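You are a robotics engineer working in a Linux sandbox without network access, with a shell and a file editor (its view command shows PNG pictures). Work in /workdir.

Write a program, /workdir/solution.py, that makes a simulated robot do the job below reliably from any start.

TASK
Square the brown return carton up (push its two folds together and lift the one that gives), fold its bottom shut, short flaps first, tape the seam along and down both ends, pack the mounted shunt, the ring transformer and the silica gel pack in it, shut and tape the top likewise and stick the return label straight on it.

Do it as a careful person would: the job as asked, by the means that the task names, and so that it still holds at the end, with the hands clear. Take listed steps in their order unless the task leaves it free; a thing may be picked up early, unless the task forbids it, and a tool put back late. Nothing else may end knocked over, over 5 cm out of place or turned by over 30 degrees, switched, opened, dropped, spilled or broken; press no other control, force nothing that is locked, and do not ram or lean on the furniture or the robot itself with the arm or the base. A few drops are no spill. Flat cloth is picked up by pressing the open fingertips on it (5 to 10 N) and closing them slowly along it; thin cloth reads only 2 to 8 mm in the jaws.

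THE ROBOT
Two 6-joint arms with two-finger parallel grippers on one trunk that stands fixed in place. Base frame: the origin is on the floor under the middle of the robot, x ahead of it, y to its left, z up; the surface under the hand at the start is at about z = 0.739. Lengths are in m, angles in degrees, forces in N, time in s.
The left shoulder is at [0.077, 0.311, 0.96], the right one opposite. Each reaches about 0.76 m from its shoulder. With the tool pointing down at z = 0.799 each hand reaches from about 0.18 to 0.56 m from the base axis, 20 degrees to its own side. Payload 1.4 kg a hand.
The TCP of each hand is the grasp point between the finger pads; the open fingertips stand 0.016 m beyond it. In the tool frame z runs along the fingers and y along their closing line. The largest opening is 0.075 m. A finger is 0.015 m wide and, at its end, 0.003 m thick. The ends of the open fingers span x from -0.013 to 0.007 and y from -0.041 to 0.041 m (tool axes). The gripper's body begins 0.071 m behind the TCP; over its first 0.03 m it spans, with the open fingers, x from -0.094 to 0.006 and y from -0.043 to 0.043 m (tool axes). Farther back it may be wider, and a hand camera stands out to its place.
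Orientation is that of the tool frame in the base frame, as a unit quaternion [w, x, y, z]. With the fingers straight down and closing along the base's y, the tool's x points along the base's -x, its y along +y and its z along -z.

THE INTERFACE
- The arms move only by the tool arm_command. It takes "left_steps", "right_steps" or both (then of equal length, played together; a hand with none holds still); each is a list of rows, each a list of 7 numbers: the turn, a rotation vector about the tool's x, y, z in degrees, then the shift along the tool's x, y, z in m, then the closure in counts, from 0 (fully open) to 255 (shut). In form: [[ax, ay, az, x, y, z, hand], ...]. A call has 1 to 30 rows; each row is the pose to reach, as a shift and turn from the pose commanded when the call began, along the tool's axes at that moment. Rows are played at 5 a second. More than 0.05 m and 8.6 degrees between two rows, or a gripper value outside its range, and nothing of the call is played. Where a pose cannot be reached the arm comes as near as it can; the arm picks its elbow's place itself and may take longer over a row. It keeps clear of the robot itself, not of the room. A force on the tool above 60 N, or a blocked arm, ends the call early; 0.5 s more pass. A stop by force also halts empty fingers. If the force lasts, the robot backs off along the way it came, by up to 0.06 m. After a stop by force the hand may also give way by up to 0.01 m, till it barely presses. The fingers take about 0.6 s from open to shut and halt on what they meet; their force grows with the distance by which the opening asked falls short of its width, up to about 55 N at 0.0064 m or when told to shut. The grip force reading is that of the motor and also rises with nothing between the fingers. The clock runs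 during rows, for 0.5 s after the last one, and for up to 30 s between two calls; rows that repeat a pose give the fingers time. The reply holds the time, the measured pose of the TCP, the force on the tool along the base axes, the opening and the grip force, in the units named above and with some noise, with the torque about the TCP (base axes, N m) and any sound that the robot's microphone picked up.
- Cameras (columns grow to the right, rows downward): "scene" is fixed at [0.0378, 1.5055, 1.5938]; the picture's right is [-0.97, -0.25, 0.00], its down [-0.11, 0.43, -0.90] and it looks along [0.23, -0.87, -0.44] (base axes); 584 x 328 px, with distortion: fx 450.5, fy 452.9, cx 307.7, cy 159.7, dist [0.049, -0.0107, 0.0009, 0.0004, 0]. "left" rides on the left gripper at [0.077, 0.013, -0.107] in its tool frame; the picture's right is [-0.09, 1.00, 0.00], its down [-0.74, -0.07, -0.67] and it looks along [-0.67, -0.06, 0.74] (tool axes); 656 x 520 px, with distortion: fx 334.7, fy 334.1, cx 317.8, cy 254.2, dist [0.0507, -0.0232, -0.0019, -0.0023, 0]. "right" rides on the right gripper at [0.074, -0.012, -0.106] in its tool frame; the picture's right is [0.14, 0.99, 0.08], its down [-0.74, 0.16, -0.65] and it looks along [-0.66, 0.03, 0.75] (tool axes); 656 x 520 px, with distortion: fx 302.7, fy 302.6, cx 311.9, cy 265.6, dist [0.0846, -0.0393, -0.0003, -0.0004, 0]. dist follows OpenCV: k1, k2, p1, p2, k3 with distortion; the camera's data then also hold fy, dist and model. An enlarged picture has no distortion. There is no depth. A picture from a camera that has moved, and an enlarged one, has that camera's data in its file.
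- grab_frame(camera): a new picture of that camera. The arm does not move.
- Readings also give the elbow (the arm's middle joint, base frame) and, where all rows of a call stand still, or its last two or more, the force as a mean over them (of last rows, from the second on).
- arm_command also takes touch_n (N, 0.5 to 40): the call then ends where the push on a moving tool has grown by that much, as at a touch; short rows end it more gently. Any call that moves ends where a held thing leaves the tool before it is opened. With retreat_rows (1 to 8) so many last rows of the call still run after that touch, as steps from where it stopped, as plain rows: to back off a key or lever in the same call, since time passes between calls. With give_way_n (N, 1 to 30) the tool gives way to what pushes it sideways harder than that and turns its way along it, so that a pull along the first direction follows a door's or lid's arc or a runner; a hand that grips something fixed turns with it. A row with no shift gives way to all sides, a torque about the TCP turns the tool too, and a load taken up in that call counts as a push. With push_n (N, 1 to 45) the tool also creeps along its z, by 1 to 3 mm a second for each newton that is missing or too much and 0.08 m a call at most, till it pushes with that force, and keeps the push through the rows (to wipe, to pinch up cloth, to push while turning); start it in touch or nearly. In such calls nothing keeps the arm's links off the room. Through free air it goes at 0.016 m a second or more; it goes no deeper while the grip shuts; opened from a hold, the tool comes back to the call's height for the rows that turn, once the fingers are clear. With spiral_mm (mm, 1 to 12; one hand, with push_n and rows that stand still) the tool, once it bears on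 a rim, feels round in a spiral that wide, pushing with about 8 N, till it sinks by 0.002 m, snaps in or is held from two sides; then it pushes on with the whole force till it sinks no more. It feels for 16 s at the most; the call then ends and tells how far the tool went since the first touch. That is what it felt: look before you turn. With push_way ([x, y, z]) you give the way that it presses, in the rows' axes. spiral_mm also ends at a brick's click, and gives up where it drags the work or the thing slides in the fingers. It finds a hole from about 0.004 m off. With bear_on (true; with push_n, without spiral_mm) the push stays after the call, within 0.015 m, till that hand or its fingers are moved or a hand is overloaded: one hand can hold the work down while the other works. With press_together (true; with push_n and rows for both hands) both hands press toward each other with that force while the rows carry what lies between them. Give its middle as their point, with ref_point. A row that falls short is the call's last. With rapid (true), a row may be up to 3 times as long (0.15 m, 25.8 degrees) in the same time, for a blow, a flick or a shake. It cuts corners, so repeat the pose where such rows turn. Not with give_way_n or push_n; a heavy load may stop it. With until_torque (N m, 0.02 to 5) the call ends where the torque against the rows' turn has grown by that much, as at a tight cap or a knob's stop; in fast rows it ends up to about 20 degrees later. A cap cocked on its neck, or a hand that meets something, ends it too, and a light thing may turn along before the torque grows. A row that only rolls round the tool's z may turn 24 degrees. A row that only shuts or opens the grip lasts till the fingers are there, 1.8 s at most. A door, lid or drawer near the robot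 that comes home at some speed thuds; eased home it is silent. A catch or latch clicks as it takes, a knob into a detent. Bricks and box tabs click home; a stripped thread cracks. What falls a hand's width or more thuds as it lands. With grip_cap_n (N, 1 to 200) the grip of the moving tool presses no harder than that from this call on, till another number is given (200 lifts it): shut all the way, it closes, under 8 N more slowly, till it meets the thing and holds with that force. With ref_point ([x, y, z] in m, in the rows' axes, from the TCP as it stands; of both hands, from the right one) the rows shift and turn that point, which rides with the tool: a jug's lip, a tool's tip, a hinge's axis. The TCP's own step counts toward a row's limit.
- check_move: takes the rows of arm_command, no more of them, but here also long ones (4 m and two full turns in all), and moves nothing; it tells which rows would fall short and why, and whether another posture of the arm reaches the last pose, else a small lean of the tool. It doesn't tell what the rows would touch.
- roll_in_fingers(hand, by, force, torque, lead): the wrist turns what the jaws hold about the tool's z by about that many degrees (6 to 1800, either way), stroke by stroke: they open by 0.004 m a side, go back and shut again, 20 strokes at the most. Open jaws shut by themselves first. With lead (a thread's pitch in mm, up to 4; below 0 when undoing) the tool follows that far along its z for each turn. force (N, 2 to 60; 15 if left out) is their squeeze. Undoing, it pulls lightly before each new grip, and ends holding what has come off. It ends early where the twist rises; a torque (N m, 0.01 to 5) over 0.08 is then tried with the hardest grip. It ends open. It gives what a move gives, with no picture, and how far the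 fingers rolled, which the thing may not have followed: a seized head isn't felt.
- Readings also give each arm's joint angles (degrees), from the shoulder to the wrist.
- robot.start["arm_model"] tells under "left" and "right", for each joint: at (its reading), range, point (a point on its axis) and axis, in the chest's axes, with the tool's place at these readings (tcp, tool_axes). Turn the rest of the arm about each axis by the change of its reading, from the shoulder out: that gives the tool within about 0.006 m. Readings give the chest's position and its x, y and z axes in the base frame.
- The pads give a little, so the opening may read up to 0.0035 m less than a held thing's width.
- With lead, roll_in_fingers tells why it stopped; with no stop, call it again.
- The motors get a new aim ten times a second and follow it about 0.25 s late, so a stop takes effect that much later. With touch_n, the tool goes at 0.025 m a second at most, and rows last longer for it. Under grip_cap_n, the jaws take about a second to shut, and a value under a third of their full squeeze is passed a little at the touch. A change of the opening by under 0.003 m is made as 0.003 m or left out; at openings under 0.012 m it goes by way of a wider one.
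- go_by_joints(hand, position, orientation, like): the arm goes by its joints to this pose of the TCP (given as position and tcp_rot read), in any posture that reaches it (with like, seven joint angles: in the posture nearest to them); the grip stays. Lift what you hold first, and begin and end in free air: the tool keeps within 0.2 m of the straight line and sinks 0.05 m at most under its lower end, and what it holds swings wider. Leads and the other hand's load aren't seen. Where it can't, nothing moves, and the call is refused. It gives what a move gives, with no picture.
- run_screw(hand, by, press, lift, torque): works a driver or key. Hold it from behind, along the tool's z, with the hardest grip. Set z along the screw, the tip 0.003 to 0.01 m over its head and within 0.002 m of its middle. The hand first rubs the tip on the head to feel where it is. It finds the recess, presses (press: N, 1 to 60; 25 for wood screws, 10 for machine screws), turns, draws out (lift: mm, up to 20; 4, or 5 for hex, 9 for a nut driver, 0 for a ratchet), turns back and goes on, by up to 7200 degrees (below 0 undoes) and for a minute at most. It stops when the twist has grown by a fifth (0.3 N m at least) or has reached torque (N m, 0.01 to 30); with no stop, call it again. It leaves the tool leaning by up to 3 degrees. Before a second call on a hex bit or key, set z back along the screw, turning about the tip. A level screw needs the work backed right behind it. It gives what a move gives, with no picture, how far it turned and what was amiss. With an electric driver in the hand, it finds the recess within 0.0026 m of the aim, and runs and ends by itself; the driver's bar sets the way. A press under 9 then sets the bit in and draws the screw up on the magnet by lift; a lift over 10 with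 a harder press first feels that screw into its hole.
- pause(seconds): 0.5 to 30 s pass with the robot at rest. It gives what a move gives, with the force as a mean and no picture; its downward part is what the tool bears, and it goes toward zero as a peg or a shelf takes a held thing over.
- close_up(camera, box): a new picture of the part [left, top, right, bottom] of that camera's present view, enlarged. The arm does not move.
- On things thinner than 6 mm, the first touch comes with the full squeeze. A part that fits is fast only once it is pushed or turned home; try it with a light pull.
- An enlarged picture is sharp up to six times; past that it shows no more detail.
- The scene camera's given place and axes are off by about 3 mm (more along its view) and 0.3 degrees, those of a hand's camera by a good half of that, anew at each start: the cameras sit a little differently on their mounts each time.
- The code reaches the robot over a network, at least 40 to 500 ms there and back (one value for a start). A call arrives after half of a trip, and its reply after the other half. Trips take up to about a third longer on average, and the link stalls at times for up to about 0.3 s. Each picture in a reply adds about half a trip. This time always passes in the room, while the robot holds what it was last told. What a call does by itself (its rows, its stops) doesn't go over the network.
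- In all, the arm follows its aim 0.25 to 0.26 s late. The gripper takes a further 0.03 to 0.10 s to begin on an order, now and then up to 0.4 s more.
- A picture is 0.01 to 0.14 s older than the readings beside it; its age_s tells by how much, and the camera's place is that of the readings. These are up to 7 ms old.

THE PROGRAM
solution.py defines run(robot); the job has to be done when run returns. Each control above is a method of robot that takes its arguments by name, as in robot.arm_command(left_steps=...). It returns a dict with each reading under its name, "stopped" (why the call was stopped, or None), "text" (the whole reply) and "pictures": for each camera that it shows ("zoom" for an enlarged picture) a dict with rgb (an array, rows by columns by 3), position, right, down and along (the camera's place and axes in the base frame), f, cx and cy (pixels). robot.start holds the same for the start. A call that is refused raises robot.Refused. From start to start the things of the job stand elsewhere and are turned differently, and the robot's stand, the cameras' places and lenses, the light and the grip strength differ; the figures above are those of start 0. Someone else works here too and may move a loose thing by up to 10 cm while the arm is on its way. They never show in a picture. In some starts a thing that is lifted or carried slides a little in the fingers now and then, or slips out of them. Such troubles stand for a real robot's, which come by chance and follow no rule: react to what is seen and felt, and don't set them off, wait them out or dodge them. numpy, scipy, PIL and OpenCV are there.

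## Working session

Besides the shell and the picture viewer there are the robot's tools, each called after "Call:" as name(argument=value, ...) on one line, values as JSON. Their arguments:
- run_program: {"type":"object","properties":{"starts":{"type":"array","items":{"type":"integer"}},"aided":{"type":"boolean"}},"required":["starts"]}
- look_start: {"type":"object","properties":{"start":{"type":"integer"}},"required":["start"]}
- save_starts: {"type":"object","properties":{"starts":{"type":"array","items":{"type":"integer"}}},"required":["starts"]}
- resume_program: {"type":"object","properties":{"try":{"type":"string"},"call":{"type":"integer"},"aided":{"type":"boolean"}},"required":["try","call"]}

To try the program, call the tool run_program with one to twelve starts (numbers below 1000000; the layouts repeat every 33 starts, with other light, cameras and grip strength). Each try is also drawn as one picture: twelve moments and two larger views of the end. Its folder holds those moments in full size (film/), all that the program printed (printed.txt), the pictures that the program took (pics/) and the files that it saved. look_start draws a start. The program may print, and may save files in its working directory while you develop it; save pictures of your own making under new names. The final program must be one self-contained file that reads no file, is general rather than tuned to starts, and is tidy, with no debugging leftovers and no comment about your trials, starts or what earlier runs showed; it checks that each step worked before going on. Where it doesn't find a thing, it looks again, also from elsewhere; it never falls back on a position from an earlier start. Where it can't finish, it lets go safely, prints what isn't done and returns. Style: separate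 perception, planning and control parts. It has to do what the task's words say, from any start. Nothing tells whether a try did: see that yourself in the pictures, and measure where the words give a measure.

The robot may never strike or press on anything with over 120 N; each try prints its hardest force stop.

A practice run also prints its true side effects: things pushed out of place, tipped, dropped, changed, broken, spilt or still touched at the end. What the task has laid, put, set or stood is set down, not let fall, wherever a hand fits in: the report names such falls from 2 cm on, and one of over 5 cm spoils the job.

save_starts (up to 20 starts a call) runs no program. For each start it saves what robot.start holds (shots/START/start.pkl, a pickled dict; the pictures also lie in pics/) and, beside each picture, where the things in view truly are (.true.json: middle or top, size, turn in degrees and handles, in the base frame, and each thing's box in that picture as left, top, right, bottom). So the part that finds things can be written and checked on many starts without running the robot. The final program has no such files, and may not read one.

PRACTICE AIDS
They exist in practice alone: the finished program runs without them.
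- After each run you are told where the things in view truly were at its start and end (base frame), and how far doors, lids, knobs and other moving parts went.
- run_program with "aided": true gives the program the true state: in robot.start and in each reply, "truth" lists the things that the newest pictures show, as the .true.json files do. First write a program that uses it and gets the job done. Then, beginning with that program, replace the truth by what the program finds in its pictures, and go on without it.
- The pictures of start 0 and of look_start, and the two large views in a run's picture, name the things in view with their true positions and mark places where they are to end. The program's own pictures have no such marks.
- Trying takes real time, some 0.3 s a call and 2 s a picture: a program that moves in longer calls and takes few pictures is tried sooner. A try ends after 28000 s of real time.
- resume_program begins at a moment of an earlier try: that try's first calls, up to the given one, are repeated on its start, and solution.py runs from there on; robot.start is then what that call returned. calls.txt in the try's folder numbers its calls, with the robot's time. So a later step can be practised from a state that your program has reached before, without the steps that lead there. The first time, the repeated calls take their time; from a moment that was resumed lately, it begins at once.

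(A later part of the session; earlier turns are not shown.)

```bash
cd /workdir && cat src/h_workcell.py src/i_handling.py
```

```text
# ======================================================================== control: getting about and looking round

UNSEEN = (Boxes.between([.2, -1, 0], [1.2, 1, .8]) + Boxes.between([.68, -1, 0], [1.2, 1, 1.03])
          + Boxes.between([.15, -1, 0], [1.2, -.5, 2]))


class Workcell:
    """The robot, with what it knows of the things around it."""

    def __init__(self, robot):
        self.bot, self.things, self.carton, self.packed = Control(robot), {}, None, {}
        self.table, self.fixed = 0.74, UNSEEN
        self.desk = self.half_width = self.spot = self.lying_spot = None

    def lay_out(self, desk, half_width, leaflet):
        """Note the table, what stands beside and on it, and the spots where the carton is worked on."""
        self.desk, self.half_width = desk, half_width
        sides = Boxes.between([-.2, -2, -1], [1, -half_width - .01, 2]) + Boxes.between([.3, half_width, -1], [1, 2, 2])
        self.fixed = sides.at(desk) + LEAFLET.at(leaflet)
        edge = desk.p @ desk.R[:, 0] / desk.R[0, 0]
        self.spot, self.lying_spot = (np.array([max(x, edge + 0.14), 0, self.table]) for x in (0.43, 0.47))

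    def table_box(self):
        return Boxes.between([-1, -2, 0], [2, 2, self.table])

    def off_table(self):
        return (Boxes.between([-1, -2, -1], [0, 2, 1]) + Boxes.between([-1, self.half_width, -1], [1, 2, 1])).at(self.desk)

    def contents(self):
        return sum(self.packed.values(), Boxes()).at(self.carton.pose)

    def room(self, *ignore):
        parts = {name: thing.boxes() for name, thing in self.things.items() if thing.grip is None}
        parts.update(table=self.table_box(), carton=self.carton.panels if self.carton else Boxes())
        return sum((boxes for name, boxes in parts.items() if name not in ignore), self.fixed)

    def space(self, hand, *ignore, alone=False):
        arm = self.bot[hand]
        return Space(arm.model, arm.tool_balls(), self.room(*ignore), None if alone else self.bot[OTHER[hand]].balls())

    def travel(self, hand, pose, *ignore):
        """Take the tool to a pose by a free way. The other arm makes room if it is idle."""
        arm, other = self.bot[hand], self.bot[OTHER[hand]]
        goal = arm.model.joints([pose])[0]
        if joint_margin(goal) < -6:
            raise Failure('a pose is out of the %s arm\'s reach' % hand)
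        arm.idle = False
        line = arm_balls(arm.model, np.linspace(arm.q, goal, 12)[2:], arm.tool_balls())
        if other.idle and ball_gaps(line, other.balls()).min() < 0.06:
            self.rest(other.hand)
        self.bot.follow(hand, self.space(hand, *ignore).find_way(arm.q, goal))

    def rest(self, *hands):
        for hand in hands:
            pose = Pose([0.25, 0.37 * SIDE[hand], 1.04], DOWN)
            if norm(self.bot[hand].goal.p - pose.p) > 0.01:
                self.travel(hand, pose)
            self.bot[hand].idle = True

    def outlooks(self, hand, target, distances, lowest, tilts):
        """Joint angles at which this hand's camera has a free view of a point, its lines of sight and their tilts."""
        model, other = self.bot[hand].model, self.bot[OTHER[hand]]
        limits = np.transpose([(0, 360), (lowest, 90), distances, (0, 360), tilts])
        around, up, far, spin, tilt = np.random.default_rng(1).uniform(*limits, (5000, 5)).T
        toward = rot(Z, around) @ rot(Y, -up)
        lines = far[:, None] * toward[..., 0]
        q = model.joints(Pose(target + lines, toward @ frame(-X, x=Y) @ rot(Z, spin) @ rot(X, -tilt)) * model.mount.inverse())
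        good = np.flatnonzero(joint_margin(q) > 6)
        good = good[self.space(hand, alone=other.idle).clearance(q[good]) > 0.04]
        if self.carton and norm((target - self.carton.middle)[:2]) > 0.15:
            good = good[self.carton.panels.distance(target + np.linspace(0.2 * lines[good], lines[good], 12)).min(0) > 0.04]
        if not len(good):
            raise Failure('the %s camera cannot get a view' % hand)
        return q[good], lines[good], tilt[good]

    def watch(self, hand, target, distance, way=Z):
        """A picture of a point, taken as nearly as is handy from this distance and direction."""
        arm = self.bot[hand]
        q, lines, tilt = self.outlooks(hand, target, (0.85 * distance, 1.3 * distance), 25, (14, 25))
        fitness = unit(lines) @ unit(way) - np.abs(norm(lines) - distance) + tilt / 150 - norm(q - arm.q) / 1500
        self.travel(hand, arm.model.tool(q[fitness.argmax()]))
        arm.idle = True
        return self.bot.look(hand)

    def find_flat(self):
        """Look for the flat carton, from one side after the other."""
        near = np.array([0.45, 0.03, self.table])
        for hand, way in itertools.product(HANDS, (Z, Z - 0.5 * X, Z + 0.5 * Y)):
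            self.rest(OTHER[hand])
            view = self.watch(hand, near, 0.47, way)
            pose = find_flat_carton(view, self.table, near)
            if pose is not None:
                self.carton = Carton(pose)
                return
            card = view.on_plane(np.argwhere(view.card * view.free > 0.8)[::9, ::-1], self.table)
            card = card[norm(card - near) < 0.35]
            near = np.median(card, 0) if len(card) > 200 else near
        raise Failure('the carton was not found')

    def calibrate(self, count=7):
        """Find the arms' and cameras' errors from pictures of the flat carton in many postures. Gives those pictures."""
        calibration, views = self.bot.calibration, []
        calibration.sightings = []
        for hand in HANDS:
            self.rest(OTHER[hand])
            q = self.outlooks(hand, self.carton.middle, (0.3, 0.4), 35, (12, 18))[0]
            chosen, good = [int(np.argmin(norm(q - self.bot[hand].q)))], 0
            while len(chosen) < count:
                chosen.append(int(np.argmax(norm((q[:, None] - q[chosen]) * [2, 1.5, 1.5, 1, 1, .6]).min(1))))
            while chosen:
                k = chosen.pop(np.argmin(norm(q[chosen] - self.bot[hand].q)))
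                self.travel(hand, self.bot[hand].model.tool(q[k]))
                views.append(self.bot.look(hand))
                spread, reaches = ([.008] * 3 + [2] * 3, (35, 10, 4)) if good else ([.015] * 3 + [4] * 3, (60, 15, 4))
                if calibration.sight(views[-1], self.carton.pose, spread, reaches):
                    pose, misfit = calibration.solve(self.carton.pose)
                    self.carton, good = Carton(pose), good + 1
                    self.bot.hues.setdefault(hand, (views[-1].grey, views[-1].tint))
            if good < count - 2 or misfit.max() > 8:
                raise Failure('the pictures of the flat carton disagree')
        self.table = self.carton.pose.p[2] - CARD / 2
        for view in views:
            view.pose = calibration.camera(view.camera, view.joints)
        return views

    def survey(self):
        """Find the carton, the robot's own errors, the table and all loose things."""
        for hand in HANDS:
            self.bot.anchor(hand)
            self.bot.grip(hand, SHUT)
        self.things, self.carton = {}, None
        self.find_flat()
        views = self.calibrate()
        for hand in ('right', 'left'):
            views += [self.watch(hand, self.carton.middle * [0, 1, 1] + [x, y * SIDE[hand], 0], 0.42)
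                      for x, y in ((0.58, 0.3), (0.46, 0.45))]
            self.rest(hand)
        desk, half_width = find_table(views, np.array([*self.carton.middle[:2], self.table]))
        self.lay_out(desk, half_width, find_leaflet(views, desk))
        for name in (GUN, LABEL) + GOODS:
            self.things[name] = self.search(name, views)

    def search(self, name, views=()):
        """Find a thing on its side of the table, with more pictures from elsewhere as long as it doesn't show."""
        hand, views = BUILDS[name].hand, list(views)
        middle, taken = self.desk([0.25, 0.33 * SIDE[hand], 0]), self.room(name, 'table')
        for x, y in ((0, 0), (0.1, -0.15), (0.1, 0.12), (-0.1, 0.12), (-0.1, -0.15)):
            sighting = find_thing(name, views, self.table, middle, 0.36, taken)
            near = sighting.pose.p if sighting else middle + [x, y * SIDE[hand], 0]
            views.append(self.watch(hand, near, 0.3))
            sighting = find_thing(name, views[-1:], self.table, near, 0.03 if sighting else 0.25, taken)
            if sighting:
                return Thing(name, sighting.pose, sighting.scale)
        raise Failure('the %s was not found' % name)

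    def see(self, thing):
        """Find a thing anew."""
        view = self.watch(thing.hand, thing.pose.p, 0.32)
        sighting = find_thing(thing.name, [view], self.table, thing.pose.p, 0.14, self.room(thing.name, 'table'))
        thing.pose = (sighting or self.search(thing.name)).pose

    def glance(self, thing):
        """Tell from where the hand is whether a thing still lies in its place, and note that more exactly."""
        sighting = confirm_thing(thing, self.bot.look(thing.hand))
        if sighting is None or norm(sighting.pose.p - thing.pose.p) > 0.02 or sighting.pose.angle_to(thing.pose) > 15:
            return False
        thing.pose = sighting.pose
        return True

    def carton_view(self, hand):
        target = np.array([*self.carton.middle[:2], self.carton.panels.corners()[..., 2].max() - 0.05])
        return self.watch(hand, target, 0.42, [-0.25, 0.65 * SIDE[hand], 0.72])

    def see_carton(self, *others, **spreads):
        """Fit the carton's state to new pictures, and give those. It may also have slid, or be in one of some other states."""
        views = [self.carton_view(hand) for hand in HANDS]
        carton, fit = fit_carton(views, self.carton, **spreads)
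        if fit.share < 0.65:
            guesses = [search_carton(views, guess, 0.12, range(-45, 46, 9)) for guess in (self.carton, *others)]
            carton, fit = max([(carton, fit)] + [fit_carton(views, g, **spreads) for g in guesses], key=lambda f: f[1].share)
        if fit.share < 0.45:
            raise Failure('the carton was not found')
        self.carton = carton
        return views

    def check_carton(self, hand):
        """Make sure from where a hand is that the carton is still in its place."""
        carton, fit = fit_carton([self.bot.look(hand)], self.carton, 0.008, 2.0, 3.0)
        if fit.count > 30 and (fit.share < 0.35 or norm(carton.middle - self.carton.middle) > 0.015):
            raise Failure('the carton has moved')


# ======================================================================== control: handling loose things


def load(arm, thing):
    """Note that a hand holds a thing."""
    balls, grip = thing.balls(), thing.grip
    middle = grip.local(balls[:, :3].mean(0))
    arm.carry(np.column_stack([grip.local(balls[:, :3]), balls[:, 3]]), thing.build.weight, middle,
              grip.local(ROLLER) if thing.name == GUN else middle)


def check_hold(cell, thing):
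    arm = cell.bot[thing.hand]
    if not 0.7 * thing.width() < arm.opening < thing.width() + 0.012:
        thing.grip = None
        arm.carry()
        raise Failure('the %s is not in the hand' % thing.name)


def pick(cell, thing, grips, k):
    """Take a thing from the table. Tells whether it still lay where it was expected."""
    bot, hand = cell.bot, thing.hand
    bot.grip(hand, closure(grips.opening))
    cell.travel(hand, thing.pose * grips.taken[k] + 0.07 * Z)
    if not cell.glance(thing):
        cell.see(thing)
        return False
    pose = thing.pose * grips.taken[k]
    bot.go(hand, pose + 0.04 * Z, pose, pace=0.01)
    bot.settle(hand)
    bot.grip(hand, SHUT, thing.build.squeeze)
    check_hold(cell, thing)
    thing.grip = grips.held[k]
    load(bot[hand], thing)
    bot.go(hand, pose + 0.07 * Z, pace=0.01)
    check_hold(cell, thing)
    return True


def set_down(cell, thing, pose, way_out, gap):
    """Lower what a hand holds till it rests, open by a gap and draw back."""
    bot, hand = cell.bot, thing.hand
    check_hold(cell, thing)
    bot.go(hand, pose + 0.003 * Z, pace=0.008)
    bot[hand].carry()
    bot.go(hand, pose)
    bot.grip(hand, closure(bot[hand].opening + gap))
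    thing.pose, thing.grip = pose * thing.grip.inverse(), None
    bot.go(hand, *way_out)


def put(cell, thing, place):
    pose = place * thing.grip
    cell.travel(thing.hand, pose + 0.06 * Z)
    set_down(cell, thing, pose, [pose + 0.07 * Z], 0.025)


def pull(cell, thing, force=3.0):
    bot, hand = cell.bot, thing.hand
    bot[hand].carry(point=TIP)
    way = plan_pull(cell, thing, force)
    bot.grip(hand, SHUT)
    cell.travel(hand, way[0])
    bot.go(hand, way[1], Step(way[1], force=-force * Z), way[2], Step(way[2], force=0 * Z), way[3], pace=0.008)
    thing.pose = thing.pose + (way[2].p - way[1].p)
    cell.see(thing)


def make_ready(cell, thing, grips, wanted, zone=Boxes()):
    """Bring a thing to lie outside a zone and so that one of the wanted grips can take it. Gives that grip."""
    for _ in range(6):
        now = grip_scores(cell, thing, grips)
        if np.isfinite((now + wanted).max()) and not in_zone(thing, zone):
            return (now + wanted).argmax()
        if np.isfinite(now.max()):
            k, place = plan_parking(cell, thing, grips, now, wanted, zone)
            if pick(cell, thing, grips, k):
                put(cell, thing, place)
        else:
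            pull(cell, thing)
    raise Failure('the %s cannot be brought within reach' % thing.name)


def fetch(cell, thing, grips, wanted):
    """Take a thing with one of the wanted grips, and give that."""
    for _ in range(3):
        k = make_ready(cell, thing, grips, wanted)
        if pick(cell, thing, grips, k):
            return k
    raise Failure('the %s does not stay in its place' % thing.name)


def clear_zone(cell, zone):
    """Move the goods and the gun out of a zone."""
    for thing in sorted(cell.things.values(), key=lambda t: norm(t.pose.p - arm_base(t.hand))):
        if thing.name != LABEL and in_zone(thing, zone):
            grips = Grips(thing)
            make_ready(cell, thing, grips, upright_scores(grips), zone)


def let_go(cell):
    """Put down what the hands hold, stop pressing and draw both hands back."""
    bot = cell.bot
    for hand, arm in bot.arms.items():
        held = [thing for thing in cell.things.values() if thing.hand == hand and thing.grip is not None]
        if not arm.idle:
            arm.bearing, arm.aim = False, arm.q
            bot.go(hand, Step(arm.pose, force=0 * Z))
            if not held:
                arm.carry()
                bot.grip(hand, min(arm.grip, closure(0.03)))
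            bot.go(hand, plan_retreat(cell, hand))
        for thing in held:
            put(cell, thing, plan_putting(cell, thing))
        arm.idle = True
```

```bash
cd /workdir && cat src/j_carton.py src/k_job.py
```

```text
# ======================================================================== control: working on the carton

CARTON_WEIGHT = 1.3


def approach(cell, hand, pose, opening):
    """Bring a hand to the carton with its fingers this far apart."""
    cell.bot.grip(hand, closure(opening))
    cell.travel(hand, pose)
    cell.check_carton(hand)


def drag_flat(cell, target, force=5.0):
    bot, carton = cell.bot, cell.carton
    turn = wrap(heading(target.pose.R[:, 0]) - heading(carton.pose.R[:, 0]))
    share = min(1, 50 / max(abs(turn), 1))
    place = carton.middle + share * (target.middle - carton.middle)
    ways = plan_drag(cell, place, share * turn, force)
    for hand, way in ways.items():
        approach(cell, hand, way[0], 0)
    bot.move({hand: [way[1], Step(way[1], force=-force * Z), *way[2:6], Step(way[5], force=0 * Z), way[6]]
              for hand, way in ways.items()}, pace=0.008)
    cell.carton = carton.moved(carton.slide(place, share * turn))
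    cell.see_carton()


def lay_flat_ready(cell):
    """Make room, and slide the flat carton to where both hands can square it."""
    target = plan_flat_place(cell)
    for _ in range(5):
        clear_zone(cell, flat_zone(cell.carton, target) + work_zone(cell))
        near = norm(cell.carton.middle - target.middle) < 0.025 and cell.carton.pose.angle_to(target.pose) < 10
        if near and squaring_margin(cell, cell.carton) > 4:
            return
        drag_flat(cell, target)
    raise Failure('the flat carton does not slide into place')


def open_walls(cell):
    """The left fingertip stops the carton while the right one pushes the far fold toward it and lifts it."""
    bot, carton = cell.bot, cell.carton
    stop, lifter = plan_squaring(carton)
    inward = carton.pose.R[:, 1]
    for hand, pose, opening in (('right', lifter, FULL_OPENING), ('left', stop, 0)):
        bot[hand].carry()
        approach(cell, hand, pose + 0.04 * Z, opening)
    bot.go('left', stop, pace=0.006)
    bot.settle('left')
    bot.go('left', stop + 0.014 * inward, pace=0.003)
    bot.touch('left', unit(0.4 * inward - Z), 0.03)
    bot['left'].bearing = True
    bot.go('left', Step(bot['left'].pose, force=-8 * Z))
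    bot.go('right', lifter, pace=0.006)
    bot.settle('right')
    bot.go('right', *fold_arc(carton, lifter, range(2, 21, 3)), pace=0.004, hold=0)
    bot.go('right', *fold_arc(carton, lifter, range(23, 141, 3)), pace=0.009, hold=12)
    bot.go('right', *fold_arc(carton, lifter, range(137, 66, -4)), pace=0.012)
    bot.go('left', Step(bot['left'].goal, force=0 * Z))
    bot['left'].bearing = False
    bot.move({'left': [bot['left'].goal - 0.04 * inward + 0.03 * Z], 'right': [bot['right'].goal + 0.02 * (Z + carton.pose.R[:, 0])]})
    cell.carton = Carton(carton.pose, 85)
    cell.see_carton(carton, Carton(carton.pose, 30), Carton(carton.pose, 60))


def square_up(cell):
    if cell.carton.opening < 20:
        lay_flat_ready(cell)
        open_walls(cell)
    if cell.carton.opening < 65:
        raise Failure('the carton did not open')


def pinch(cell, hand, way, opening):
    """Take a flap between the fingers."""
    approach(cell, hand, way[0], opening)
    cell.bot.go(hand, way[1], pace=0.009)
    if cell.bot.grip(hand, SHUT) < 0.0012:
        raise Failure('the fingers missed the flap')


def carry_by_flap(cell, hand, way, motion, weight):
    """Pinch a flap, take the carton along a way and let go."""
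    bot, arm, before = cell.bot, cell.bot[hand], cell.carton
    cell.rest(OTHER[hand])
    pinch(cell, hand, way, 0.042)
    arm.carry(weight=weight, middle=way[1].local(before.middle))
    bot.go(hand, *way[2:-2], pace=0.012)
    bot.go(hand, way[-2], pace=0.006)
    arm.carry()
    bot.go(hand, way[-2])
    bot.grip(hand, closure(0.032))
    bot.go(hand, way[-1])
    cell.carton = before.moved(motion)
    cell.see_carton(before)


def tip_over(cell, force=5.0):
    bot, before = cell.bot, cell.carton
    plans, left, motion = plan_tip_over(cell, force)
    for hand, (way, pad) in plans.items():
        bot[hand].carry(point=pad)
        approach(cell, hand, way[0], FULL_OPENING)
    for hand, (way, _) in plans.items():
        bot.settle(hand, way[1] + 0.005 * SIDE[hand] * left)
    for stages, share, pace in (([1], 0, .01), ([1], 1, .01), ([2], 1, .008), ([3, 4, 5, 6], 1, .012), ([7], 1, .006), ([7, 8], 0, .015)):
        bot.move({hand: [Step(way[k], force=-SIDE[hand] * share * force * left + 0.5 * Z * (1 < k < 5)) for k in stages]
                  for hand, (way, _) in plans.items()}, pace=pace)
    cell.carton = before.moved(motion).resting(cell.table)
    cell.see_carton(before)


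def set_up(cell, end, yaw):
    """Stand the carton on the work spot, with this end up and its seam at this heading."""
    place = cell.spot + 0.02 * X * (yaw == ASLANT)
    for _ in range(5):
        carton = cell.carton
        for arm in cell.bot.arms.values():
            arm.carry()
        if carton.upper_end is None:
            carry_by_flap(cell, *plan_stand_up(cell, end, (yaw, yaw - 10, yaw + 15, yaw + 30, yaw + 45, yaw + 60)), CARTON_WEIGHT)
        elif carton.upper_end != end:
            tip_over(cell)
        elif norm((carton.middle - place)[:2]) > 0.027 or abs(wrap(heading(carton.pose.R[:, 0]) - yaw, 180)) > 6:
            lifted = not cell.packed
            carry_by_flap(cell, *plan_turn(cell, place, yaw, 0.018 * lifted), CARTON_WEIGHT * lifted)
        else:
            return
    raise Failure('the carton does not stand where it should')


def bend(cell, pushes, force, holder=None, limit=16.0):
    """Fold flaps with as much force as they turn out to need, crease them and let them come back."""
    bot = cell.bot
    for hand, push in pushes.items():
        bot[hand].carry(point=TIP)
        approach(cell, hand, push.step(push.first, gap=0.03).pose, push.opening)
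    if holder:
        held_at, held_goal = bot[holder].pose, bot[holder].goal
        bot[holder].carry(point=held_at.local(pushes[OTHER[holder]].hinge + 0.04 * Z))

    def go(rows):
        ways = {hand: [pushes[hand].step(*row) for row in rows[hand]] for hand in pushes}
        if holder:
            ways[holder] = [Step(held_goal, force=-step.force * [1, 1, 0]) for step in ways[OTHER[holder]]]
        bot.move(ways, pace=0.008)

    forces, aims = dict.fromkeys(pushes, force), {hand: push.first + 15 for hand, push in pushes.items()}
    go({hand: [(push.first,), (aims[hand], 0.8 * force, push.first + 5)] for hand, push in pushes.items()})
    for _ in range(20):
        drift = (bot[holder].pose.p - held_at.p) * [1, 1, 0] if holder else 0
        angles, radii = zip(*(push.read(bot[hand], drift) for hand, push in pushes.items()))
        if all(a > p.last - 7 for a, p in zip(angles, pushes.values())) or min(radii) < 0.025 or min(forces.values()) >= limit:
            break
        rows = {}
        for (hand, push), angle in zip(pushes.items(), angles):
            forces[hand] = float(np.clip(forces[hand] + 0.13 * (aims[hand] - angle), 2, limit))
            aims[hand] = min(angle + 17, push.last)
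            midway = (angle + aims[hand]) / 2
            rows[hand] = [(midway, forces[hand], angle), (aims[hand], forces[hand], midway)]
        go(rows)
    bot.pause(2.5)
    go({hand: [(a, share * forces[hand], a) for a, share in zip(np.linspace(1, 0.55, 6) * aims[hand], (.7, .5, .35, .2, 0, 0))]
        for hand in pushes})
    bot.move({hand: [bot[hand].goal + 0.03 * Z] for hand in pushes})


def fold_short_flaps(cell, end):
    """One hand holds the near long flap while the other folds; first the flap whose push squares the walls."""
    for _ in range(4):
        set_up(cell, end, ACROSS)
        carton = cell.carton
        first = (carton.side(-X, (0, 2)) + (1 if carton.opening < 90 else 3)) % 4
        sides = [side for side in (first, 4 - first) if carton.upper_flaps()[side] < 70]
        if not sides:
            return
        hand, push, way = plan_short_flap(cell, sides[0])
        pinch(cell, OTHER[hand], way, 0.04)
        bend(cell, {hand: push}, 4.5, OTHER[hand])
        cell.bot[OTHER[hand]].carry()
        cell.bot.grip(OTHER[hand], closure(0.035))
        cell.bot.go(OTHER[hand], way[0])
        cell.carton = Carton(carton.pose, 88, carton.folded(sides[:1], 88).flaps)
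        cell.see_carton(carton, carton.folded(sides[:1], 45))
    raise Failure('the short flaps do not stay folded')


def fold_long_flaps(cell, end):
    if cell.carton.upper_flaps()[::2].max() < 25:
        set_up(cell, end, ASLANT)
    before = cell.carton
    bend(cell, plan_long_flaps(cell), 5.0)
    cell.carton = before.folded([0, 2], 52)
    cell.see_carton(before, before.folded([0], 52), before.folded([2], 52))
    if cell.carton.upper_flaps()[::2].min() < 38:
        raise Failure('the long flaps do not stay folded')


def hold_shut(cell, force=15.0):
    bot = cell.bot
    opening = np.clip(WIDTH + 0.03 - 2 * FLAP * sind(cell.carton.upper_flaps()[::2].min()), 0.06, FULL_OPENING)
    bot['left'].carry(point=TIP)
    way = plan_hold(cell, opening, force)
    approach(cell, 'left', way[0], opening)
    bot.settle('left')
    for pose, share in ((way[1], 0.3), (way[2], 0.7), (way[2], 1)):
        bot.go('left', Step(pose, force=-share * force * Z), pace=0.006)
    if bot['left'].pose.p[2] > way[2].p[2] + 0.015:
        raise Failure('the flaps do not go down')
    cell.carton = cell.carton.folded(range(4), 90)


class Taping:
    """Guides the gun's roller in the seam's frame, while the left hand holds against its push."""

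    def __init__(self, cell, gun):
        self.cell, self.bot, self.gun = cell, cell.bot, gun
        self.seam, self.offset, self.force = seam_of(cell.carton), np.zeros(3), 0.0

    def roll(self, x, z, tilt, way=np.zeros(3), tries=3):
        """Go to a place, pressing one way; with more than one try, correct what is left across that way."""
        arm, left, free = self.bot['right'], self.bot['left'], way == 0
        force = self.force * self.seam.R @ way
        for _ in range(tries):
            ways = {'right': [Step(self.seam * (gun_at(x, z, tilt) + self.offset * free) * self.gun.grip, force=force)]}
            if norm((left.force + force)[:2]) > 0.1:
                ways['left'] = [Step(left.goal, force=left.force * Z - force * [1, 1, 0])]
            self.bot.move(ways, pace=0.005)
            error = ([x, 0, z] - self.seam.local(arm.pose(arm.point))) * free
            if norm(error) < 0.004 or tries == 1:
                break
            self.offset = np.clip(self.offset + 0.7 * error, -0.02, 0.02)
        check_hold(self.cell, self.gun)

    def press(self, x, z, tilt, way):
        """Press harder and harder till the tape is heard to come off the roll."""
        self.bot.sounds = ''
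        for self.force in (5.0, 6.5, 8.0):
            self.roll(x, z, tilt, way, 1)
            if 'rip' in self.bot.sounds:
                break
        self.force += 1

    def round_edge(self, *places):
        """The roller eases off and goes round an edge in the air."""
        self.roll(*places[0], tries=1)
        self.offset = np.zeros(3)
        for place in places[1:]:
            self.roll(*place, tries=3 if place is places[-1] else 1)

    def up_the_wall(self):
        self.cell.travel('right', self.seam * gun_at(-.155, -.05, 0) * self.gun.grip)
        self.roll(-.133, -TAPE_DOWN, 0)
        self.press(-.125, -TAPE_DOWN, 0, X)
        self.roll(-.125, -.014, 0, X)
        self.round_edge((-.126, -.014, 0), (-.132, .018, 0), (-.1, .016, 0))
        self.press(-.1, .011, 0, -Z)
        self.roll(-.04, .011, 0, -Z, 1)

    def along_the_seam(self):
        self.roll(.06, .011, 20, -Z)
        self.roll(.098, .011, 20, -Z)

    def down_the_wall(self):
        self.round_edge((.098, .012, 20), (.11, .022, FAR_TILT), (.136, .018, FAR_TILT), (.132, -.016, FAR_TILT))
        self.press(.125, -.016, FAR_TILT, -X)
        self.roll(.125, -TAPE_DOWN, FAR_TILT, -X)

    def cut(self):
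        self.bot.sounds = ''
        for tilt in (45, 39, 33, 28, 23):
            self.roll(.125, -TAPE_DOWN, tilt, -X, 1)
            if 'snap' in self.bot.sounds:
                break
        self.roll(.125, -TAPE_DOWN, 36, tries=1)
        self.roll(.15, -.05, 40, tries=1)


def lift_off(cell, hand, shift):
    cell.bot.go(hand, Step(cell.bot[hand].goal, force=0 * Z), cell.bot[hand].goal + shift)


def steady(cell, pose, force=13.0):
    """The left fingertip holds the carton down."""
    cell.travel('left', pose + 0.04 * Z)
    cell.bot.go('left', pose + 0.005 * Z)
    cell.bot.settle('left')
    cell.bot.go('left', Step(pose, force=-3 * Z), Step(pose, force=-force * Z))


def is_taped(cell, views):
    seam, along = seam_of(cell.carton), np.linspace(-1, 1, 12)
    views = views + [cell.watch('right', seam([-.11, 0, -.02]), 0.3, seam.R @ [-.7, .4, .6])]
    stretches = [vectors(0.1 * along, 0, 0.001)] + [vectors(s * (LENGTH / 2 + CARD), 0, 0.012 * along - 0.024) for s in (-1, 1)]
    shares = [taped_share(views, cell.carton, seam(points + 0.012 * Y)) for points in stretches]
    return cell.carton.upper_flaps()[::2].min() > 80 and all(share is None or share > 0.7 for share in shares)


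def tape_seam(cell):
    bot, gun, before = cell.bot, cell.things[GUN], cell.carton
    grips = Grips(gun)
    fetch(cell, gun, grips, taping_scores(grips))
    hold_shut(cell)
    taping = Taping(cell, gun)
    steadying = plan_steady(cell, taping.seam, gun.grip, 13.0)
    taping.up_the_wall()
    lift_off(cell, 'left', taping.seam.R @ [0.04, 0, 0.04])
    bot.grip('left', SHUT)
    cell.travel('left', steadying + taping.seam.R @ [0, -0.1, 0.05])
    taping.along_the_seam()
    steady(cell, steadying)
    taping.down_the_wall()
    taping.cut()
    lift_off(cell, 'left', 0.04 * Z)
    cell.rest('left')
    put(cell, gun, plan_putting(cell, gun))
    if not is_taped(cell, cell.see_carton(before)):
        raise Failure('the tape does not cover the seam')


# ======================================================================== the job


def pack(cell, name):
    bot, thing, hand = cell.bot, cell.things[name], BUILDS[name].hand
    set_up(cell, TOP, PACKING)
    grips = Grips(thing)
    scores, poses = plan_packing(cell, thing, grips)
    pose = poses[fetch(cell, thing, grips, np.where(scores > scores.max() - 1.2, 2 * scores, -np.inf))]
    way = plan_descent(cell, hand, pose, thing.width() + 0.01)
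    cell.travel(hand, way[0])
    cell.check_carton(hand)
    check_hold(cell, thing)
    bot.go(hand, *way[1:-1], pace=0.01)
    set_down(cell, thing, pose, way[-2::-1], 0.01)
    cell.packed[name] = cell.things.pop(name).boxes().at(cell.carton.pose.inverse())
    cell.see_carton()


def stick_label(cell):
    bot, label, hand = cell.bot, cell.things[LABEL], BUILDS[LABEL].hand
    bot[hand].carry()
    cell.see(label)
    plan = LabelPlan(cell, label)
    at = label.pose * plan.pinch
    bot.grip(hand, closure(0.03))
    cell.travel(hand, at * Pose(-0.04 * Z))
    bot.go(hand, at, pace=0.008)
    bot.settle(hand)
    bot.grip(hand, SHUT)
    bot.go(hand, at + 0.1 * Z, pace=0.006)
    cell.rest(OTHER[hand])
    way = plan.laying()
    bot[hand].carry(plan.balls())
    cell.travel(hand, way[0])
    bot[hand].carry()
    bot.settle(hand)
    bot.go(hand, *way[1:], pace=0.006)
    bot.go(hand, *[Step(plan.parting(*stage), grip=closure(stage[3])) for stage in plan.PARTING], pace=0.006, hold=3)
    bot.go(hand, bot[hand].goal + 0.06 * Z, pace=0.006)
    cell.see_carton()
    press_label(cell, plan.place)


def press_label(cell, place, force=4.0):
    for arm in cell.bot.arms.values():
        arm.carry(point=TIP)
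    hand, dabs = plan_dabs(cell, place, force)
    approach(cell, hand, dabs[0] + 0.04 * Z, 0)
    for dab in dabs:
        cell.bot.go(hand, dab + 0.012 * Z, dab, Step(dab, force=-force * Z), Step(dab, force=0 * Z), dab + 0.012 * Z, pace=0.008)
    cell.bot.go(hand, dabs[-1] + 0.05 * Z)
    cell.see_carton()


def put_gun_back(cell):
    gun = cell.things[GUN]
    grips = Grips(gun)
    if norm(gun.pose.p - gun.home.p) > 0.02 or gun.pose.angle_to(gun.home) > 15:
        wanted, places = plan_return(cell, gun, grips)
        put(cell, gun, places[fetch(cell, gun, grips, wanted)])
    cell.rest(*HANDS)


STEPS = (('find the things', Workcell.survey),
         ('square the carton up', square_up),
         ('fold the short bottom flaps', fold_short_flaps, BOTTOM),
         ('fold the long bottom flaps', fold_long_flaps, BOTTOM),
         ('tape the bottom', tape_seam),
         ('turn the carton over', set_up, TOP, PACKING),
         *(('pack the ' + name, pack, name) for name in GOODS),
         ('fold the short top flaps', fold_short_flaps, TOP),
         ('fold the long top flaps', fold_long_flaps, TOP),
         ('tape the top', tape_seam),
         ('stick the label on', stick_label),
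         ('put the tape gun back', put_gun_back))


def attempt(cell, name, step, *arguments):
    """Do one step. After a failure let go, look anew and try again. Tells whether it was done."""
    for k in range(3):
        try:
            if k:
                let_go(cell)
                if cell.things:
                    cell.see_carton()
            step(cell, *arguments)
            return True
        except (Failure, cell.bot.robot.Refused) as failure:
            print('Trouble while trying to %s: %s.' % (name, failure))
    return False


def run(robot):
    cell = Workcell(robot)
    for k, step in enumerate(STEPS):
        if not attempt(cell, *step):
            attempt(cell, 'let go', let_go)
            print('Not done: %s.' % ', '.join(name for name, *_ in STEPS[k:]))
            return
    print('The carton is packed, taped and labelled.')
```

```bash
cd /workdir && cat dev/hooks.py dev/e1.py dev/dry.py dev/b.sh dev/all.sh dev/build.sh dev/ed.py dev/d.py dev/v.py
```

```text
# ---- dev hooks
import pickle, io, os, time, traceback, sys
np.set_printoptions(precision=3,suppress=True,linewidth=190)
DRY=__name__=='sol'; CELL=[None]; RESUME={}; STOP_AFTER=99; SNAP=set(); TRIES=None; KEEP=[]
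def log(*a):
    spy=CELL[0].bot.robot
    with open('log.txt','a') as f: print('%d t%.0f'%(spy.n,spy.time),*a,file=f)
class Spy:
    def __init__(s,robot):
        s.r=robot; s.start=robot.start; s.Refused=robot.Refused; s.truth={}; s.fresh={}; s.n=0; s.log=[]; s.time=0; s.said={}; s.note(robot.start)
        s.scene=robot.start.get('pictures',{}).get('scene')
    def note(s,o):
        if o.get('truth') is not None and o.get('pictures'):
            s.fresh={t['name'].replace('brown return carton ',''):dict(t,n=s.n) for t in o['truth']}; s.truth.update(s.fresh)
        s.time=o.get('time',s.time)
        if not s.n: return o
        for k in o:
            if k not in('text','pictures','truth','stopped') and not k.startswith(('left_','right_','chest','time','arm_model','taken')) and 'allow a turn' not in k and 'of its own' not in k and 'stopped in row' not in k and 'stops so far' not in k: log('NOTE',k[:100],str(o[k])[:120])
        if o.get('stopped'): log('STOP',o['stopped'][:150])
        return o
    def __getattr__(s,k):
        f=getattr(s.r,k)
        def g(**kw):
            s.n+=1; o=s.note(f(**kw)); s.log.append((s.n,k,[x.name for x in traceback.extract_stack() if x.name not in('g','w','run','attempt')][-7:],kw,{a:b for a,b in o.items() if a not in('pictures','truth')})); return o
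        return g
class _P(pickle.Pickler):
    def persistent_id(s,o):
        if isinstance(o,Spy): return '@robot'
        if isinstance(o,Build): return '#'+[k for k,b in BUILDS.items() if b is o][0]
        if isinstance(o,type) and globals().get(o.__name__) is o and o.__module__==Spy.__module__: return o.__name__
def dump(o,name):
    with open(name,'wb') as f: _P(f).dump(o)
def undump(path,spy=None):
    class U(pickle.Unpickler):
        def persistent_load(s,k): return spy if k=='@robot' else BUILDS[k[1:]] if k[0]=='#' else globals()[k]
    return U(open(path,'rb')).load()
def checkpoint(cell,k):
    spy=cell.bot.robot; cell.bot.pause(0.5); dump((cell,k,spy.truth,spy.n,spy.scene),'%d.ckpt'%k)
    with open('ckpts.txt','a') as f: print(k,spy.n,spy.time,*cell.bot['left'].q,*cell.bot['right'].q,file=f)
PANEL_NAMES=['brown return carton','right wall','back wall','left wall']+[w+' '+e+' flap' for e in('bottom','top') for w in('front','right','back','left')]
TRUE_NAME={GUN:'red tape gun'}
def true_carton(cell,since=0):
    spy=cell.bot.robot; F={k:t for k,t in spy.truth.items() if t['n']>=since}
    ks=[i for i,k in enumerate(PANEL_NAMES) if k in F]
    if len(ks)<3: return None
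    op=[F[k]['now'] if k!='back wall' else 180-F[k]['now'] for k in PANEL_NAMES[1:4] if k in F]; op=op[0] if op else spy.truth['left wall']['now']
    fl=np.array([spy.truth.get(k,{}).get('now',0.) for k in PANEL_NAMES[4:]]); A=carton_panels(op,fl).C[ks]; B=np.array([F[PANEL_NAMES[i]]['centre'] for i in ks])
    R=Rotation.align_vectors(B-B.mean(0),A-A.mean(0))[0].as_matrix()
    return Carton(getattr(cell,'gauge',Pose())*Pose(B.mean(0)-R@A.mean(0),R),op,fl)
def true_thing(cell,name,since=0):
    T=cell.bot.robot.truth.get(TRUE_NAME.get(name,name))
    if not T or T['n']<since: return None
    P=getattr(cell,'gauge',Pose())*Pose(T['centre'],rot(Z,T['yaw']))
    return P*Pose(-.008*Y) if name==RING else P
def cs(c): return '%s yaw %.0f up %s op %.0f fl %s'%(c.middle.round(3),heading(c.pose.R[:,0]),c.upper_end,c.opening,c.flaps.round().astype(int))
def cerr(c,t): return 'no truth' if t is None else 'ERR %s r %s op %.1f fl %s'%(((c.middle-t.middle)*1e3).round().astype(int),turn_vector(c.pose.R@t.pose.R.T).round(1),c.opening-t.opening,(c.flaps-t.flaps).round().astype(int))
def terr(cell,name,pose,since):
    t=true_thing(cell,name,since); return 'no truth' if t is None else 'ERR %s %.1f'%(((pose.p-t.p)*1e3).round()[:2],wrap(heading(pose.R[:,0])-heading(t.R[:,0]),180 if name in(SHUNT,SILICA) else 360))
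def slim(v): return dict(camera=v.camera,jpg=cv2.imencode('.png',v.rgb)[1],f=v.f,c=v.c,dist=v.dist,pose=v.pose,free=cv2.imencode('.png',v.free)[1],grey=v.grey,tint=v.tint,joints=v.joints)
def fat(d):
    v=View(d['camera'],dict(rgb=cv2.imdecode(d['jpg'],1),f=d['f'][0],fy=d['f'][1],cx=d['c'][0],cy=d['c'][1],dist=d['dist']),d['pose'],d['joints']); v.free=cv2.imdecode(d['free'],0); v.balance(d['grey'],d['tint']); return v
def snap(tag,at=None,r=.25,cam='scene'):
    cell=CELL[0]; spy=cell.bot.robot
    if DRY: return
    if cam=='scene':
        c=spy.scene; v=View('scene',c,camera_pose(c)); p=cell.carton.middle+.03*Z if at is None else at; H,W=c['rgb'].shape[:2]
        u,w=v.project(p); k=min(W/2-1,(H/2-1)/.7,c['f']/v.depth(p)*r); u=np.clip(u,k,W-1-k); w=np.clip(w,k*.7,H-1-k*.7)
        o=spy.close_up(camera='scene',box=[int(a) for a in(u-k,w-k*.7,u+k,w+k*.7)])['pictures']['zoom']
    else: o=spy.grab_frame(camera=cam)['pictures'][cam]
    cv2.imwrite('snap_%04d_%s.jpg'%(spy.n,tag),o['rgb'][...,::-1]); t=true_carton(cell,spy.n); log('SNAP',tag,cs(t) if t else '')
def spy_on(owner,name,after=None,before=None):
    f=owner[name] if isinstance(owner,dict) else getattr(owner,name)
    def w(*a,**k):
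        n=CELL[0].bot.robot.n+1
        if before: before(*a,**k)
        try: r=f(*a,**k)
        except Failure as e: log('FAIL',name,e); raise
        if after: after(r,n,*a,**k)
        if name in SNAP: snap(name)
        return r
    if isinstance(owner,dict): owner[name]=w
    else: setattr(owner,name,w)
def install():
    G=globals()
    def looked(v,n,bot,cam,box=None):
        v.n=n
        if not DRY: dump((slim(v),CELL[0].carton,true_carton(CELL[0],n),{k:true_thing(CELL[0],k,n) for k in BUILDS},{h:(bot[h].pose,bot[h].opening) for h in HANDS},CELL[0].things),'view_%04d.pkl'%n)
    spy_on(Control,'look',looked)
    def gauge(r,n,cell,*a):
        cell.gauge=Pose(); t=true_carton(cell)
        if t: cell.gauge=cell.carton.pose*t.pose.inverse()
        log('CAL',len(cell.bot.calibration.sightings),cell.bot.calibration.solve(cell.carton.pose)[1].round(1),cerr(cell.carton,t))
    if not DRY: spy_on(Workcell,'calibrate',gauge)
    spy_on(Workcell,'lay_out',lambda r,n,c,d,h,l:log('DESK',d.p,heading(d.R[:,0]),h,'leaflet',l.p))
    spy_on(G,'find_flat_carton',lambda r,n,*a:log('FLAT',r and cerr(Carton(r),true_carton(CELL[0]))))
    spy_on(G,'fit_carton',lambda r,n,views,*a,**k:log('FIT',[v.n for v in views],'%.2f/%d'%(r[1].share,r[1].count),cerr(r[0],true_carton(CELL[0],views[0].n))))
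    spy_on(Workcell,'see_carton',lambda r,n,c,*a,**k:log('CARTON',cs(c.carton)))
    def sighted(tag,name,s,views): log(tag,name,[v.n for v in views[-2:]],s and '%s %.0f m %.2f v %.2f s %.2f %s'%(s.pose.p[:2],heading(s.pose.R[:,0]),s.match,s.visible,s.scale,terr(CELL[0],name,s.pose,0)))
    spy_on(G,'find_thing',lambda r,n,name,views,*a:name==FLAT or sighted('FIND',name,r,views))
    spy_on(G,'confirm_thing',lambda r,n,t,v:sighted('GLANCE',t.name,r,[v]))
    spy_on(G,'taped_share',lambda r,n,*a:log('TAPED',r))
    spy_on(Control,'grip',lambda r,n,b,h,v,*a:v==SHUT and r>.001 and log('GRIP',h,r))
    spy_on(G,'best_of',lambda r,n,p,what:log('PLAN',what,r[0].margins[0].round(),[x for x in r[1:] if isinstance(x,str)]))
    spy_on(G,'best_pair',lambda r,n,o:log('PAIR',traceback.extract_stack()[-3].name,*[o[h].margins[r[h]].round() for h in HANDS],'gap %.0f'%(1e3*o['right'].gap)))
    spy_on(G,'plan_parking',lambda r,n,c,t,*a:log('PARK',t.name,r[1].p[:2],round(heading(r[1].R[:,0]))))
    def descent(r,n,c,h,pose,w):
        f=carton_floor(c); t=[t for t in c.things.values() if t.grip is not None][0]; P=pose*t.grip.inverse(); b=t.balls(); ce,ra=arm_balls(c.bot[h].model,c.bot[h].model.joints(r),gripper_balls(w))
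        log('PACK',f.local(P.p)*1e3,'z',pose.R[:,2]@f.R,'tilt %.0f beside %.0f'%(np.degrees(np.arccos(min(1,P.R[2,2]))),1e3*min(1,(c.contents().distance(P(b[:,:3]))-b[:,3]).min())),'gaps',(1e3*(carton_walls(c).distance(ce)-ra).min(1)).round(),'m %.0f'%joint_margin(c.bot[h].model.joints(r)).min())
    spy_on(G,'plan_descent',descent)
    spy_on(G,'plan_flat_place',lambda r,n,c:log('FLATPLACE',c.carton.pose.p[:2],round(heading(c.carton.pose.R[:,0])),r.pose.p[:2],round(heading(r.pose.R[:,0]))))
    if not DRY: spy_on(Push,'read',lambda r,n,p,arm,d:log(' push',arm.hand,'%.0f r %.0f F %.1f'%(r[0],r[1]*1e3,norm(arm.force)),np.round(np.multiply(d,1e3))))
    def rolled(r,n,t,*a,**k): arm=t.bot['right']; log(' roll',a[:3],(t.seam.local(arm.pose(arm.point))*1e3).round(),(arm.exerted()@t.seam.R).round(1))
    if not DRY: spy_on(Taping,'roll',rolled)
    for name in 'pick put pull drag_flat open_walls carry_by_flap tip_over bend hold_shut steady set_down let_go press_label pinch approach'.split():
        spy_on(G,name,before=None if name in('pinch','approach') else lambda *a,name=name,**k:log('>'+name,*[x.name if isinstance(x,Thing) else x for x in a if isinstance(x,(str,Thing))]))
    for name in('up_the_wall','along_the_seam','down_the_wall','cut'): spy_on(Taping,name)
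def run(robot):
    spy=Spy(robot); first=0; t0=time.time(); cell=None
    if robot.start['time']>1:
        q=np.concatenate([inverse(h,read_pose(robot.start,h).p,read_pose(robot.start,h).R) for h in HANDS]); import glob
        c=[(norm(np.array(l.split()[3:],float)-q)+abs(float(l.split()[2])-robot.start['time'])/50,f[:-9]+l.split()[0]+'.ckpt') for f in sorted(glob.glob('/workdir/runs/*/ckpts.txt')) for l in open(f)]
        cell,first,truth,spy.n,spy.scene=undump(min(c)[1],spy); spy.truth={**truth,**spy.truth}; cell.bot._take(robot.start); print('RESUME',min(c))
    CELL[0]=cell=cell or Workcell(spy); install(); extra(cell)
    try:
        for k in range(first,min(len(STEPS),STOP_AFTER+1)):
            log('=====',k,STEPS[k][0])
            if not attempt(cell,*STEPS[k]): print('FAILED',k,STEPS[k][0]); attempt(cell,'let go',let_go); break
            checkpoint(cell,k+1)
        else: print('DONE')
    except Exception as e:
        print('ERROR',repr(e),[(f.name,f.lineno) for f in traceback.extract_tb(e.__traceback__) if f.name!='w'][1:9])
    print('real %.0f cpu %.0f'%(time.time()-t0,time.process_time())); pickle.dump(spy.log,open('log.pkl','wb'))
def extra(cell): pass
SNAP={'open_walls','hold_shut','first_half','second_half','cut','set_down','pick','pinch','bend'}
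# kinematic dry run of solution.py (reach and python errors only): dry.py start [start...]
import sys,re,os,pickle,glob,json,shutil,numpy as np
os.environ['OMP_NUM_THREADS']='1'
src=open(os.environ.get('SOL','/workdir/solution.py')).read()
for n in map(int,sys.argv[1:]):
    G={'__name__':'sol'}; exec(compile(src,'solution.py','exec'),G); globals().update({k:v for k,v in G.items() if k[0]!='_' and k not in('n','G','src')})
    d='/tmp/dry/%d'%n; shutil.rmtree(d,ignore_errors=True); os.makedirs(d); os.chdir(d); T=json.load(open('/workdir/dev/layouts.json'))[str(n)]
    class R:
        class Refused(Exception): pass
        def __init__(s):
            s.s0=pickle.load(open('/workdir/shots/%d/start.pkl'%n,'rb')); s.t=0
            s.p={h:read_pose(s.s0,h) for h in HANDS}; s.w={h:.075 for h in s.p}; s.start=s.reply(); s.start['pictures']=s.s0['pictures']
        def reply(s,stopped=None):
            o={'stopped':stopped,'time':s.t,'text':'','pictures':{}}
            for h,p in s.p.items():
                q=Rotation.from_matrix(p.R).as_quat(); o.update({h+'_position':p.p,h+'_tcp_rot':q[[3,0,1,2]],h+'_force':[0,0,0],h+'_moment':[0,0,0],h+'_grip_width':max(s.w[h],.002),h+'_grip_force':0})
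            return o
        def arm_command(s,**k):
            for h in s.p:
                if h+'_steps' in k:
                    rows=k[h+'_steps']; i=len(rows)//4 if 'touch_n' in k else len(rows)-1; r=rows[i]; s.p[h]=s.p[h]*Pose(r[3:6],turn_matrix(r[:3])); s.w[h]=.075*(1-r[6]/255)
            s.t+=len(rows)*.2+.8; return s.reply('stopped in row %d as was asked'%(i+1) if 'touch_n' in k else None)
        def pause(s,seconds): return s.reply()
        def go_by_joints(s,**k): return s.reply()
    rng=np.random.default_rng(n)
    def survey(c):
        c.table=T['table']; P=lambda k,z:Pose([*T[k][:2],c.table+z],rot(Z,T[k][2]))
        c.carton=Carton(P('carton',.002)); c.rest(*HANDS); desk=P('desk',0); c.lay_out(desk,.6,desk*Pose([.46,0,0],LEAFLET_TILT))
        for k in BUILDS: c.things[k]=Thing(k,P(k,LOOKS[k].level))
    def see_carton(c,*a,**k):
        c.carton=c.carton.moved(c.carton.slide(c.carton.middle+rng.normal(0,.004,3),rng.normal(0,1.5))); return [c.carton_view(h) for h in HANDS]
    play=Control._play
    def _play(b,plans,*a,**k):
        r=play(b,plans,*a,**k)
        for h in plans: b[h].q=b[h].aim
        return r
    def read(a,reply):
        if a.q is None: p=read_pose(reply,a.hand); a.q=inverse(a.hand,p.p,p.R)
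        a.opening,a.felt=reply[a.hand+'_grip_width'],np.zeros(3)
    class V: pass
    Control._play=_play; Arm.read=read; Control.look=lambda *a:V()
    Workcell.survey=survey; Workcell.see_carton=see_carton; Workcell.glance=lambda c,t:True; Workcell.check_carton=lambda c,h:None
    Workcell.see=lambda c,t:c.watch(t.hand,t.pose.p,.32)
    G['check_hold']=lambda *a:None; G['is_taped']=lambda *a:True; G['STEPS']=(('find',survey),)+STEPS[1:]
    exec(open('/workdir/dev/drymore.py').read())
    print('--',n,end=' '); r=R(); G['run'](r); print('robot t %.0f'%r.t,flush=True)
#!/bin/bash
cd /workdir; dev/build.sh dev/hooks.py dev/e1.py >/dev/null && [ -n "$1" ] && OMP_NUM_THREADS=1 OPENBLAS_NUM_THREADS=1 python3 dev/dry.py "$@"; true
#!/bin/bash
# dry run on the given layouts (default all), two at a time; prints only troubles
cd /workdir; dev/b.sh; export OMP_NUM_THREADS=1 OPENBLAS_NUM_THREADS=1
echo ${@:-$(seq 0 32)} | xargs -n1 -P2 sh -c 'python3 dev/dry.py $0 2>&1 | grep -v "^real" | sed "s/Trouble while trying to //; s/robot t //" | uniq | tr "\n" " " | cut -c1-330' | sed 's/^-- //' | sort -n > /tmp/all.txt
grep -E '^[0-9]+ DONE' /tmp/all.txt | sed 's/ DONE /:/' | tr -d '\n'; echo; grep -vE '^[0-9]+ DONE' /tmp/all.txt
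#!/bin/bash
cd /workdir; cat src/*.py > solution.py; for f in "$@"; do cat $f >> solution.py; done; python3 -m py_compile solution.py && echo built
import glob
def sub(f,a,b,n=1):
    f=f if '/' in f else glob.glob('/workdir/src/%s_*.py'%f)[0]
    s=open(f).read(); assert a in s,(f,a); open(f,'w').write(s.replace(a,b) if n==0 else s.replace(a,b,n))
def redef(f,name,new):
    "replace a def/class (top level or method) by name"
    import re
    f=glob.glob('/workdir/src/%s_*.py'%f)[0]; L=open(f).read().split('\n')
    i=[k for k,l in enumerate(L) if re.match(r'\s*(def|class) %s\b'%name,l)]; assert len(i)==1,(name,i); i=i[0]
    ind=len(L[i])-len(L[i].lstrip()); j=i+1
    while j<len(L) and (not L[j].strip() or len(L[j])-len(L[j].lstrip())>ind): j+=1
    if new.strip():
        while not L[j-1].strip(): j-=1
    open(f,'w').write('\n'.join(L[:i]+(new.strip('\n').split('\n') if new.strip() else [])+L[j:]))
import sys,glob,json,pickle,time
from PIL import Image
exec(''.join(open(f).read() for f in sorted(glob.glob('/workdir/src/*.py'))))
exec(open('/workdir/dev/hooks.py').read())
def loadpic(f):
    c=json.load(open(f[:-4]+'.json')); c['rgb']=np.array(Image.open(f).convert('RGB')); return c
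def save(im,f='/workdir/dev/m.png'): Image.fromarray(im).save(f)
def truth(n):
    T={}
    for f in glob.glob(f'/workdir/shots/{n}/pics/*.true.json'):
        d=json.load(open(f)); d=d.get('things',d) if isinstance(d,dict) else d
        for t in d: T[t['name'].replace('brown return carton ','')]=t
    return T
def mont(ims,cols,sc=1):
    ims=[cv2.resize(i,None,fx=sc,fy=sc,interpolation=cv2.INTER_AREA if sc<1 else cv2.INTER_CUBIC) for i in ims]
    h=max(i.shape[0] for i in ims);w=max(i.shape[1] for i in ims); M=np.zeros((-(-len(ims)//cols)*h,cols*w,3),np.uint8)
    for k,i in enumerate(ims): r,c=divmod(k,cols); M[r*h:r*h+i.shape[0],c*w:c*w+i.shape[1]]=i
    save(M)
def start_views(n):
    class R: start=pickle.load(open(f'/workdir/shots/{n}/start.pkl','rb'))
    b=Control(R); return b,{c:b.view(c,R.start['pictures'][c]) for c in('scene','left','right')}
def rd(n,run='*'): return sorted(glob.glob('/workdir/runs/%s_start%d'%(run,n)))[-1]
def V(n,k,run='*'):
    "view, believed carton, true carton, true things, arms, things"
    d=undump(sorted(glob.glob('/workdir/runs/%s_start%d/view_%04d.pkl'%(run,n,k)))[-1]); return (fat(d[0]),*d[1:])
def draw(im,v,boxes,col=(0,255,0)):
    for c in boxes.corners():
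        if v.depth(c).min()>.02:
            p=v.project(c).astype(int)
            for i,j in itertools.combinations(range(8),2):
                if bin(i^j).count('1')==1 and (i&1 or boxes.H[:,2].max()>.003): cv2.line(im,tuple(map(int,p[i])),tuple(map(int,p[j])),col,1)
    return im
def tag(im,t): im=np.ascontiguousarray(im); cv2.putText(im,str(t),(4,30),0,1,(255,255,0),2); return im
def calls(n,a,b,run='*'):
    for k,st,kw,o in [(l[0],l[2],l[3],l[4]) for l in pickle.load(open(rd(n,run)+'/log.pkl','rb')) if a<=l[0]<=b and 'left_position' in l[4]]:
        print(k,[s for s in st if s not in('_play','move','go','<lambda>')][-1],*['%s %s F%s w%.0f'%(h[0].upper() if h+'_steps' in kw else h[0],(np.array(o[h+'_position'])*1e3).round().astype(int),np.round(o[h+'_force']).astype(int),o[h+'_grip_width']*1e3) for h in HANDS],o.get('heard',''))
# v.py start cols scale calls...  (views of the newest run; prefix s = snap)
exec(open('/workdir/dev/d.py').read())
ims=[]; n=int(sys.argv[1])
for a in sys.argv[4:]:
    if ':' in a: n,a=a.split(':'); n=int(n)
    if a[0]=='s':
        for f in sorted(glob.glob(rd(n)+'/snap_*%s*.jpg'%a[1:])): im=np.array(Image.open(f)); ims.append(tag(cv2.resize(im,(656,int(656*im.shape[0]/im.shape[1]))),f.split('snap_')[1][:-4]))
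    else:
        v,c,*_=V(n,int(a.rstrip('c'))); im=v.rgb.copy()
        if a[-1]=='c': draw(im,v,c.panels)
        h,w=im.shape[:2]; an=np.degrees(np.arctan2(v.pose.R[2,0],-v.pose.R[2,1])); ims.append(tag(cv2.warpAffine(im,cv2.getRotationMatrix2D((w/2,h/2),180*(abs(an)>90),1),(w,h)),'%d:%s'%(n,a)))
mont(ims,int(sys.argv[2]),float(sys.argv[3]))
```

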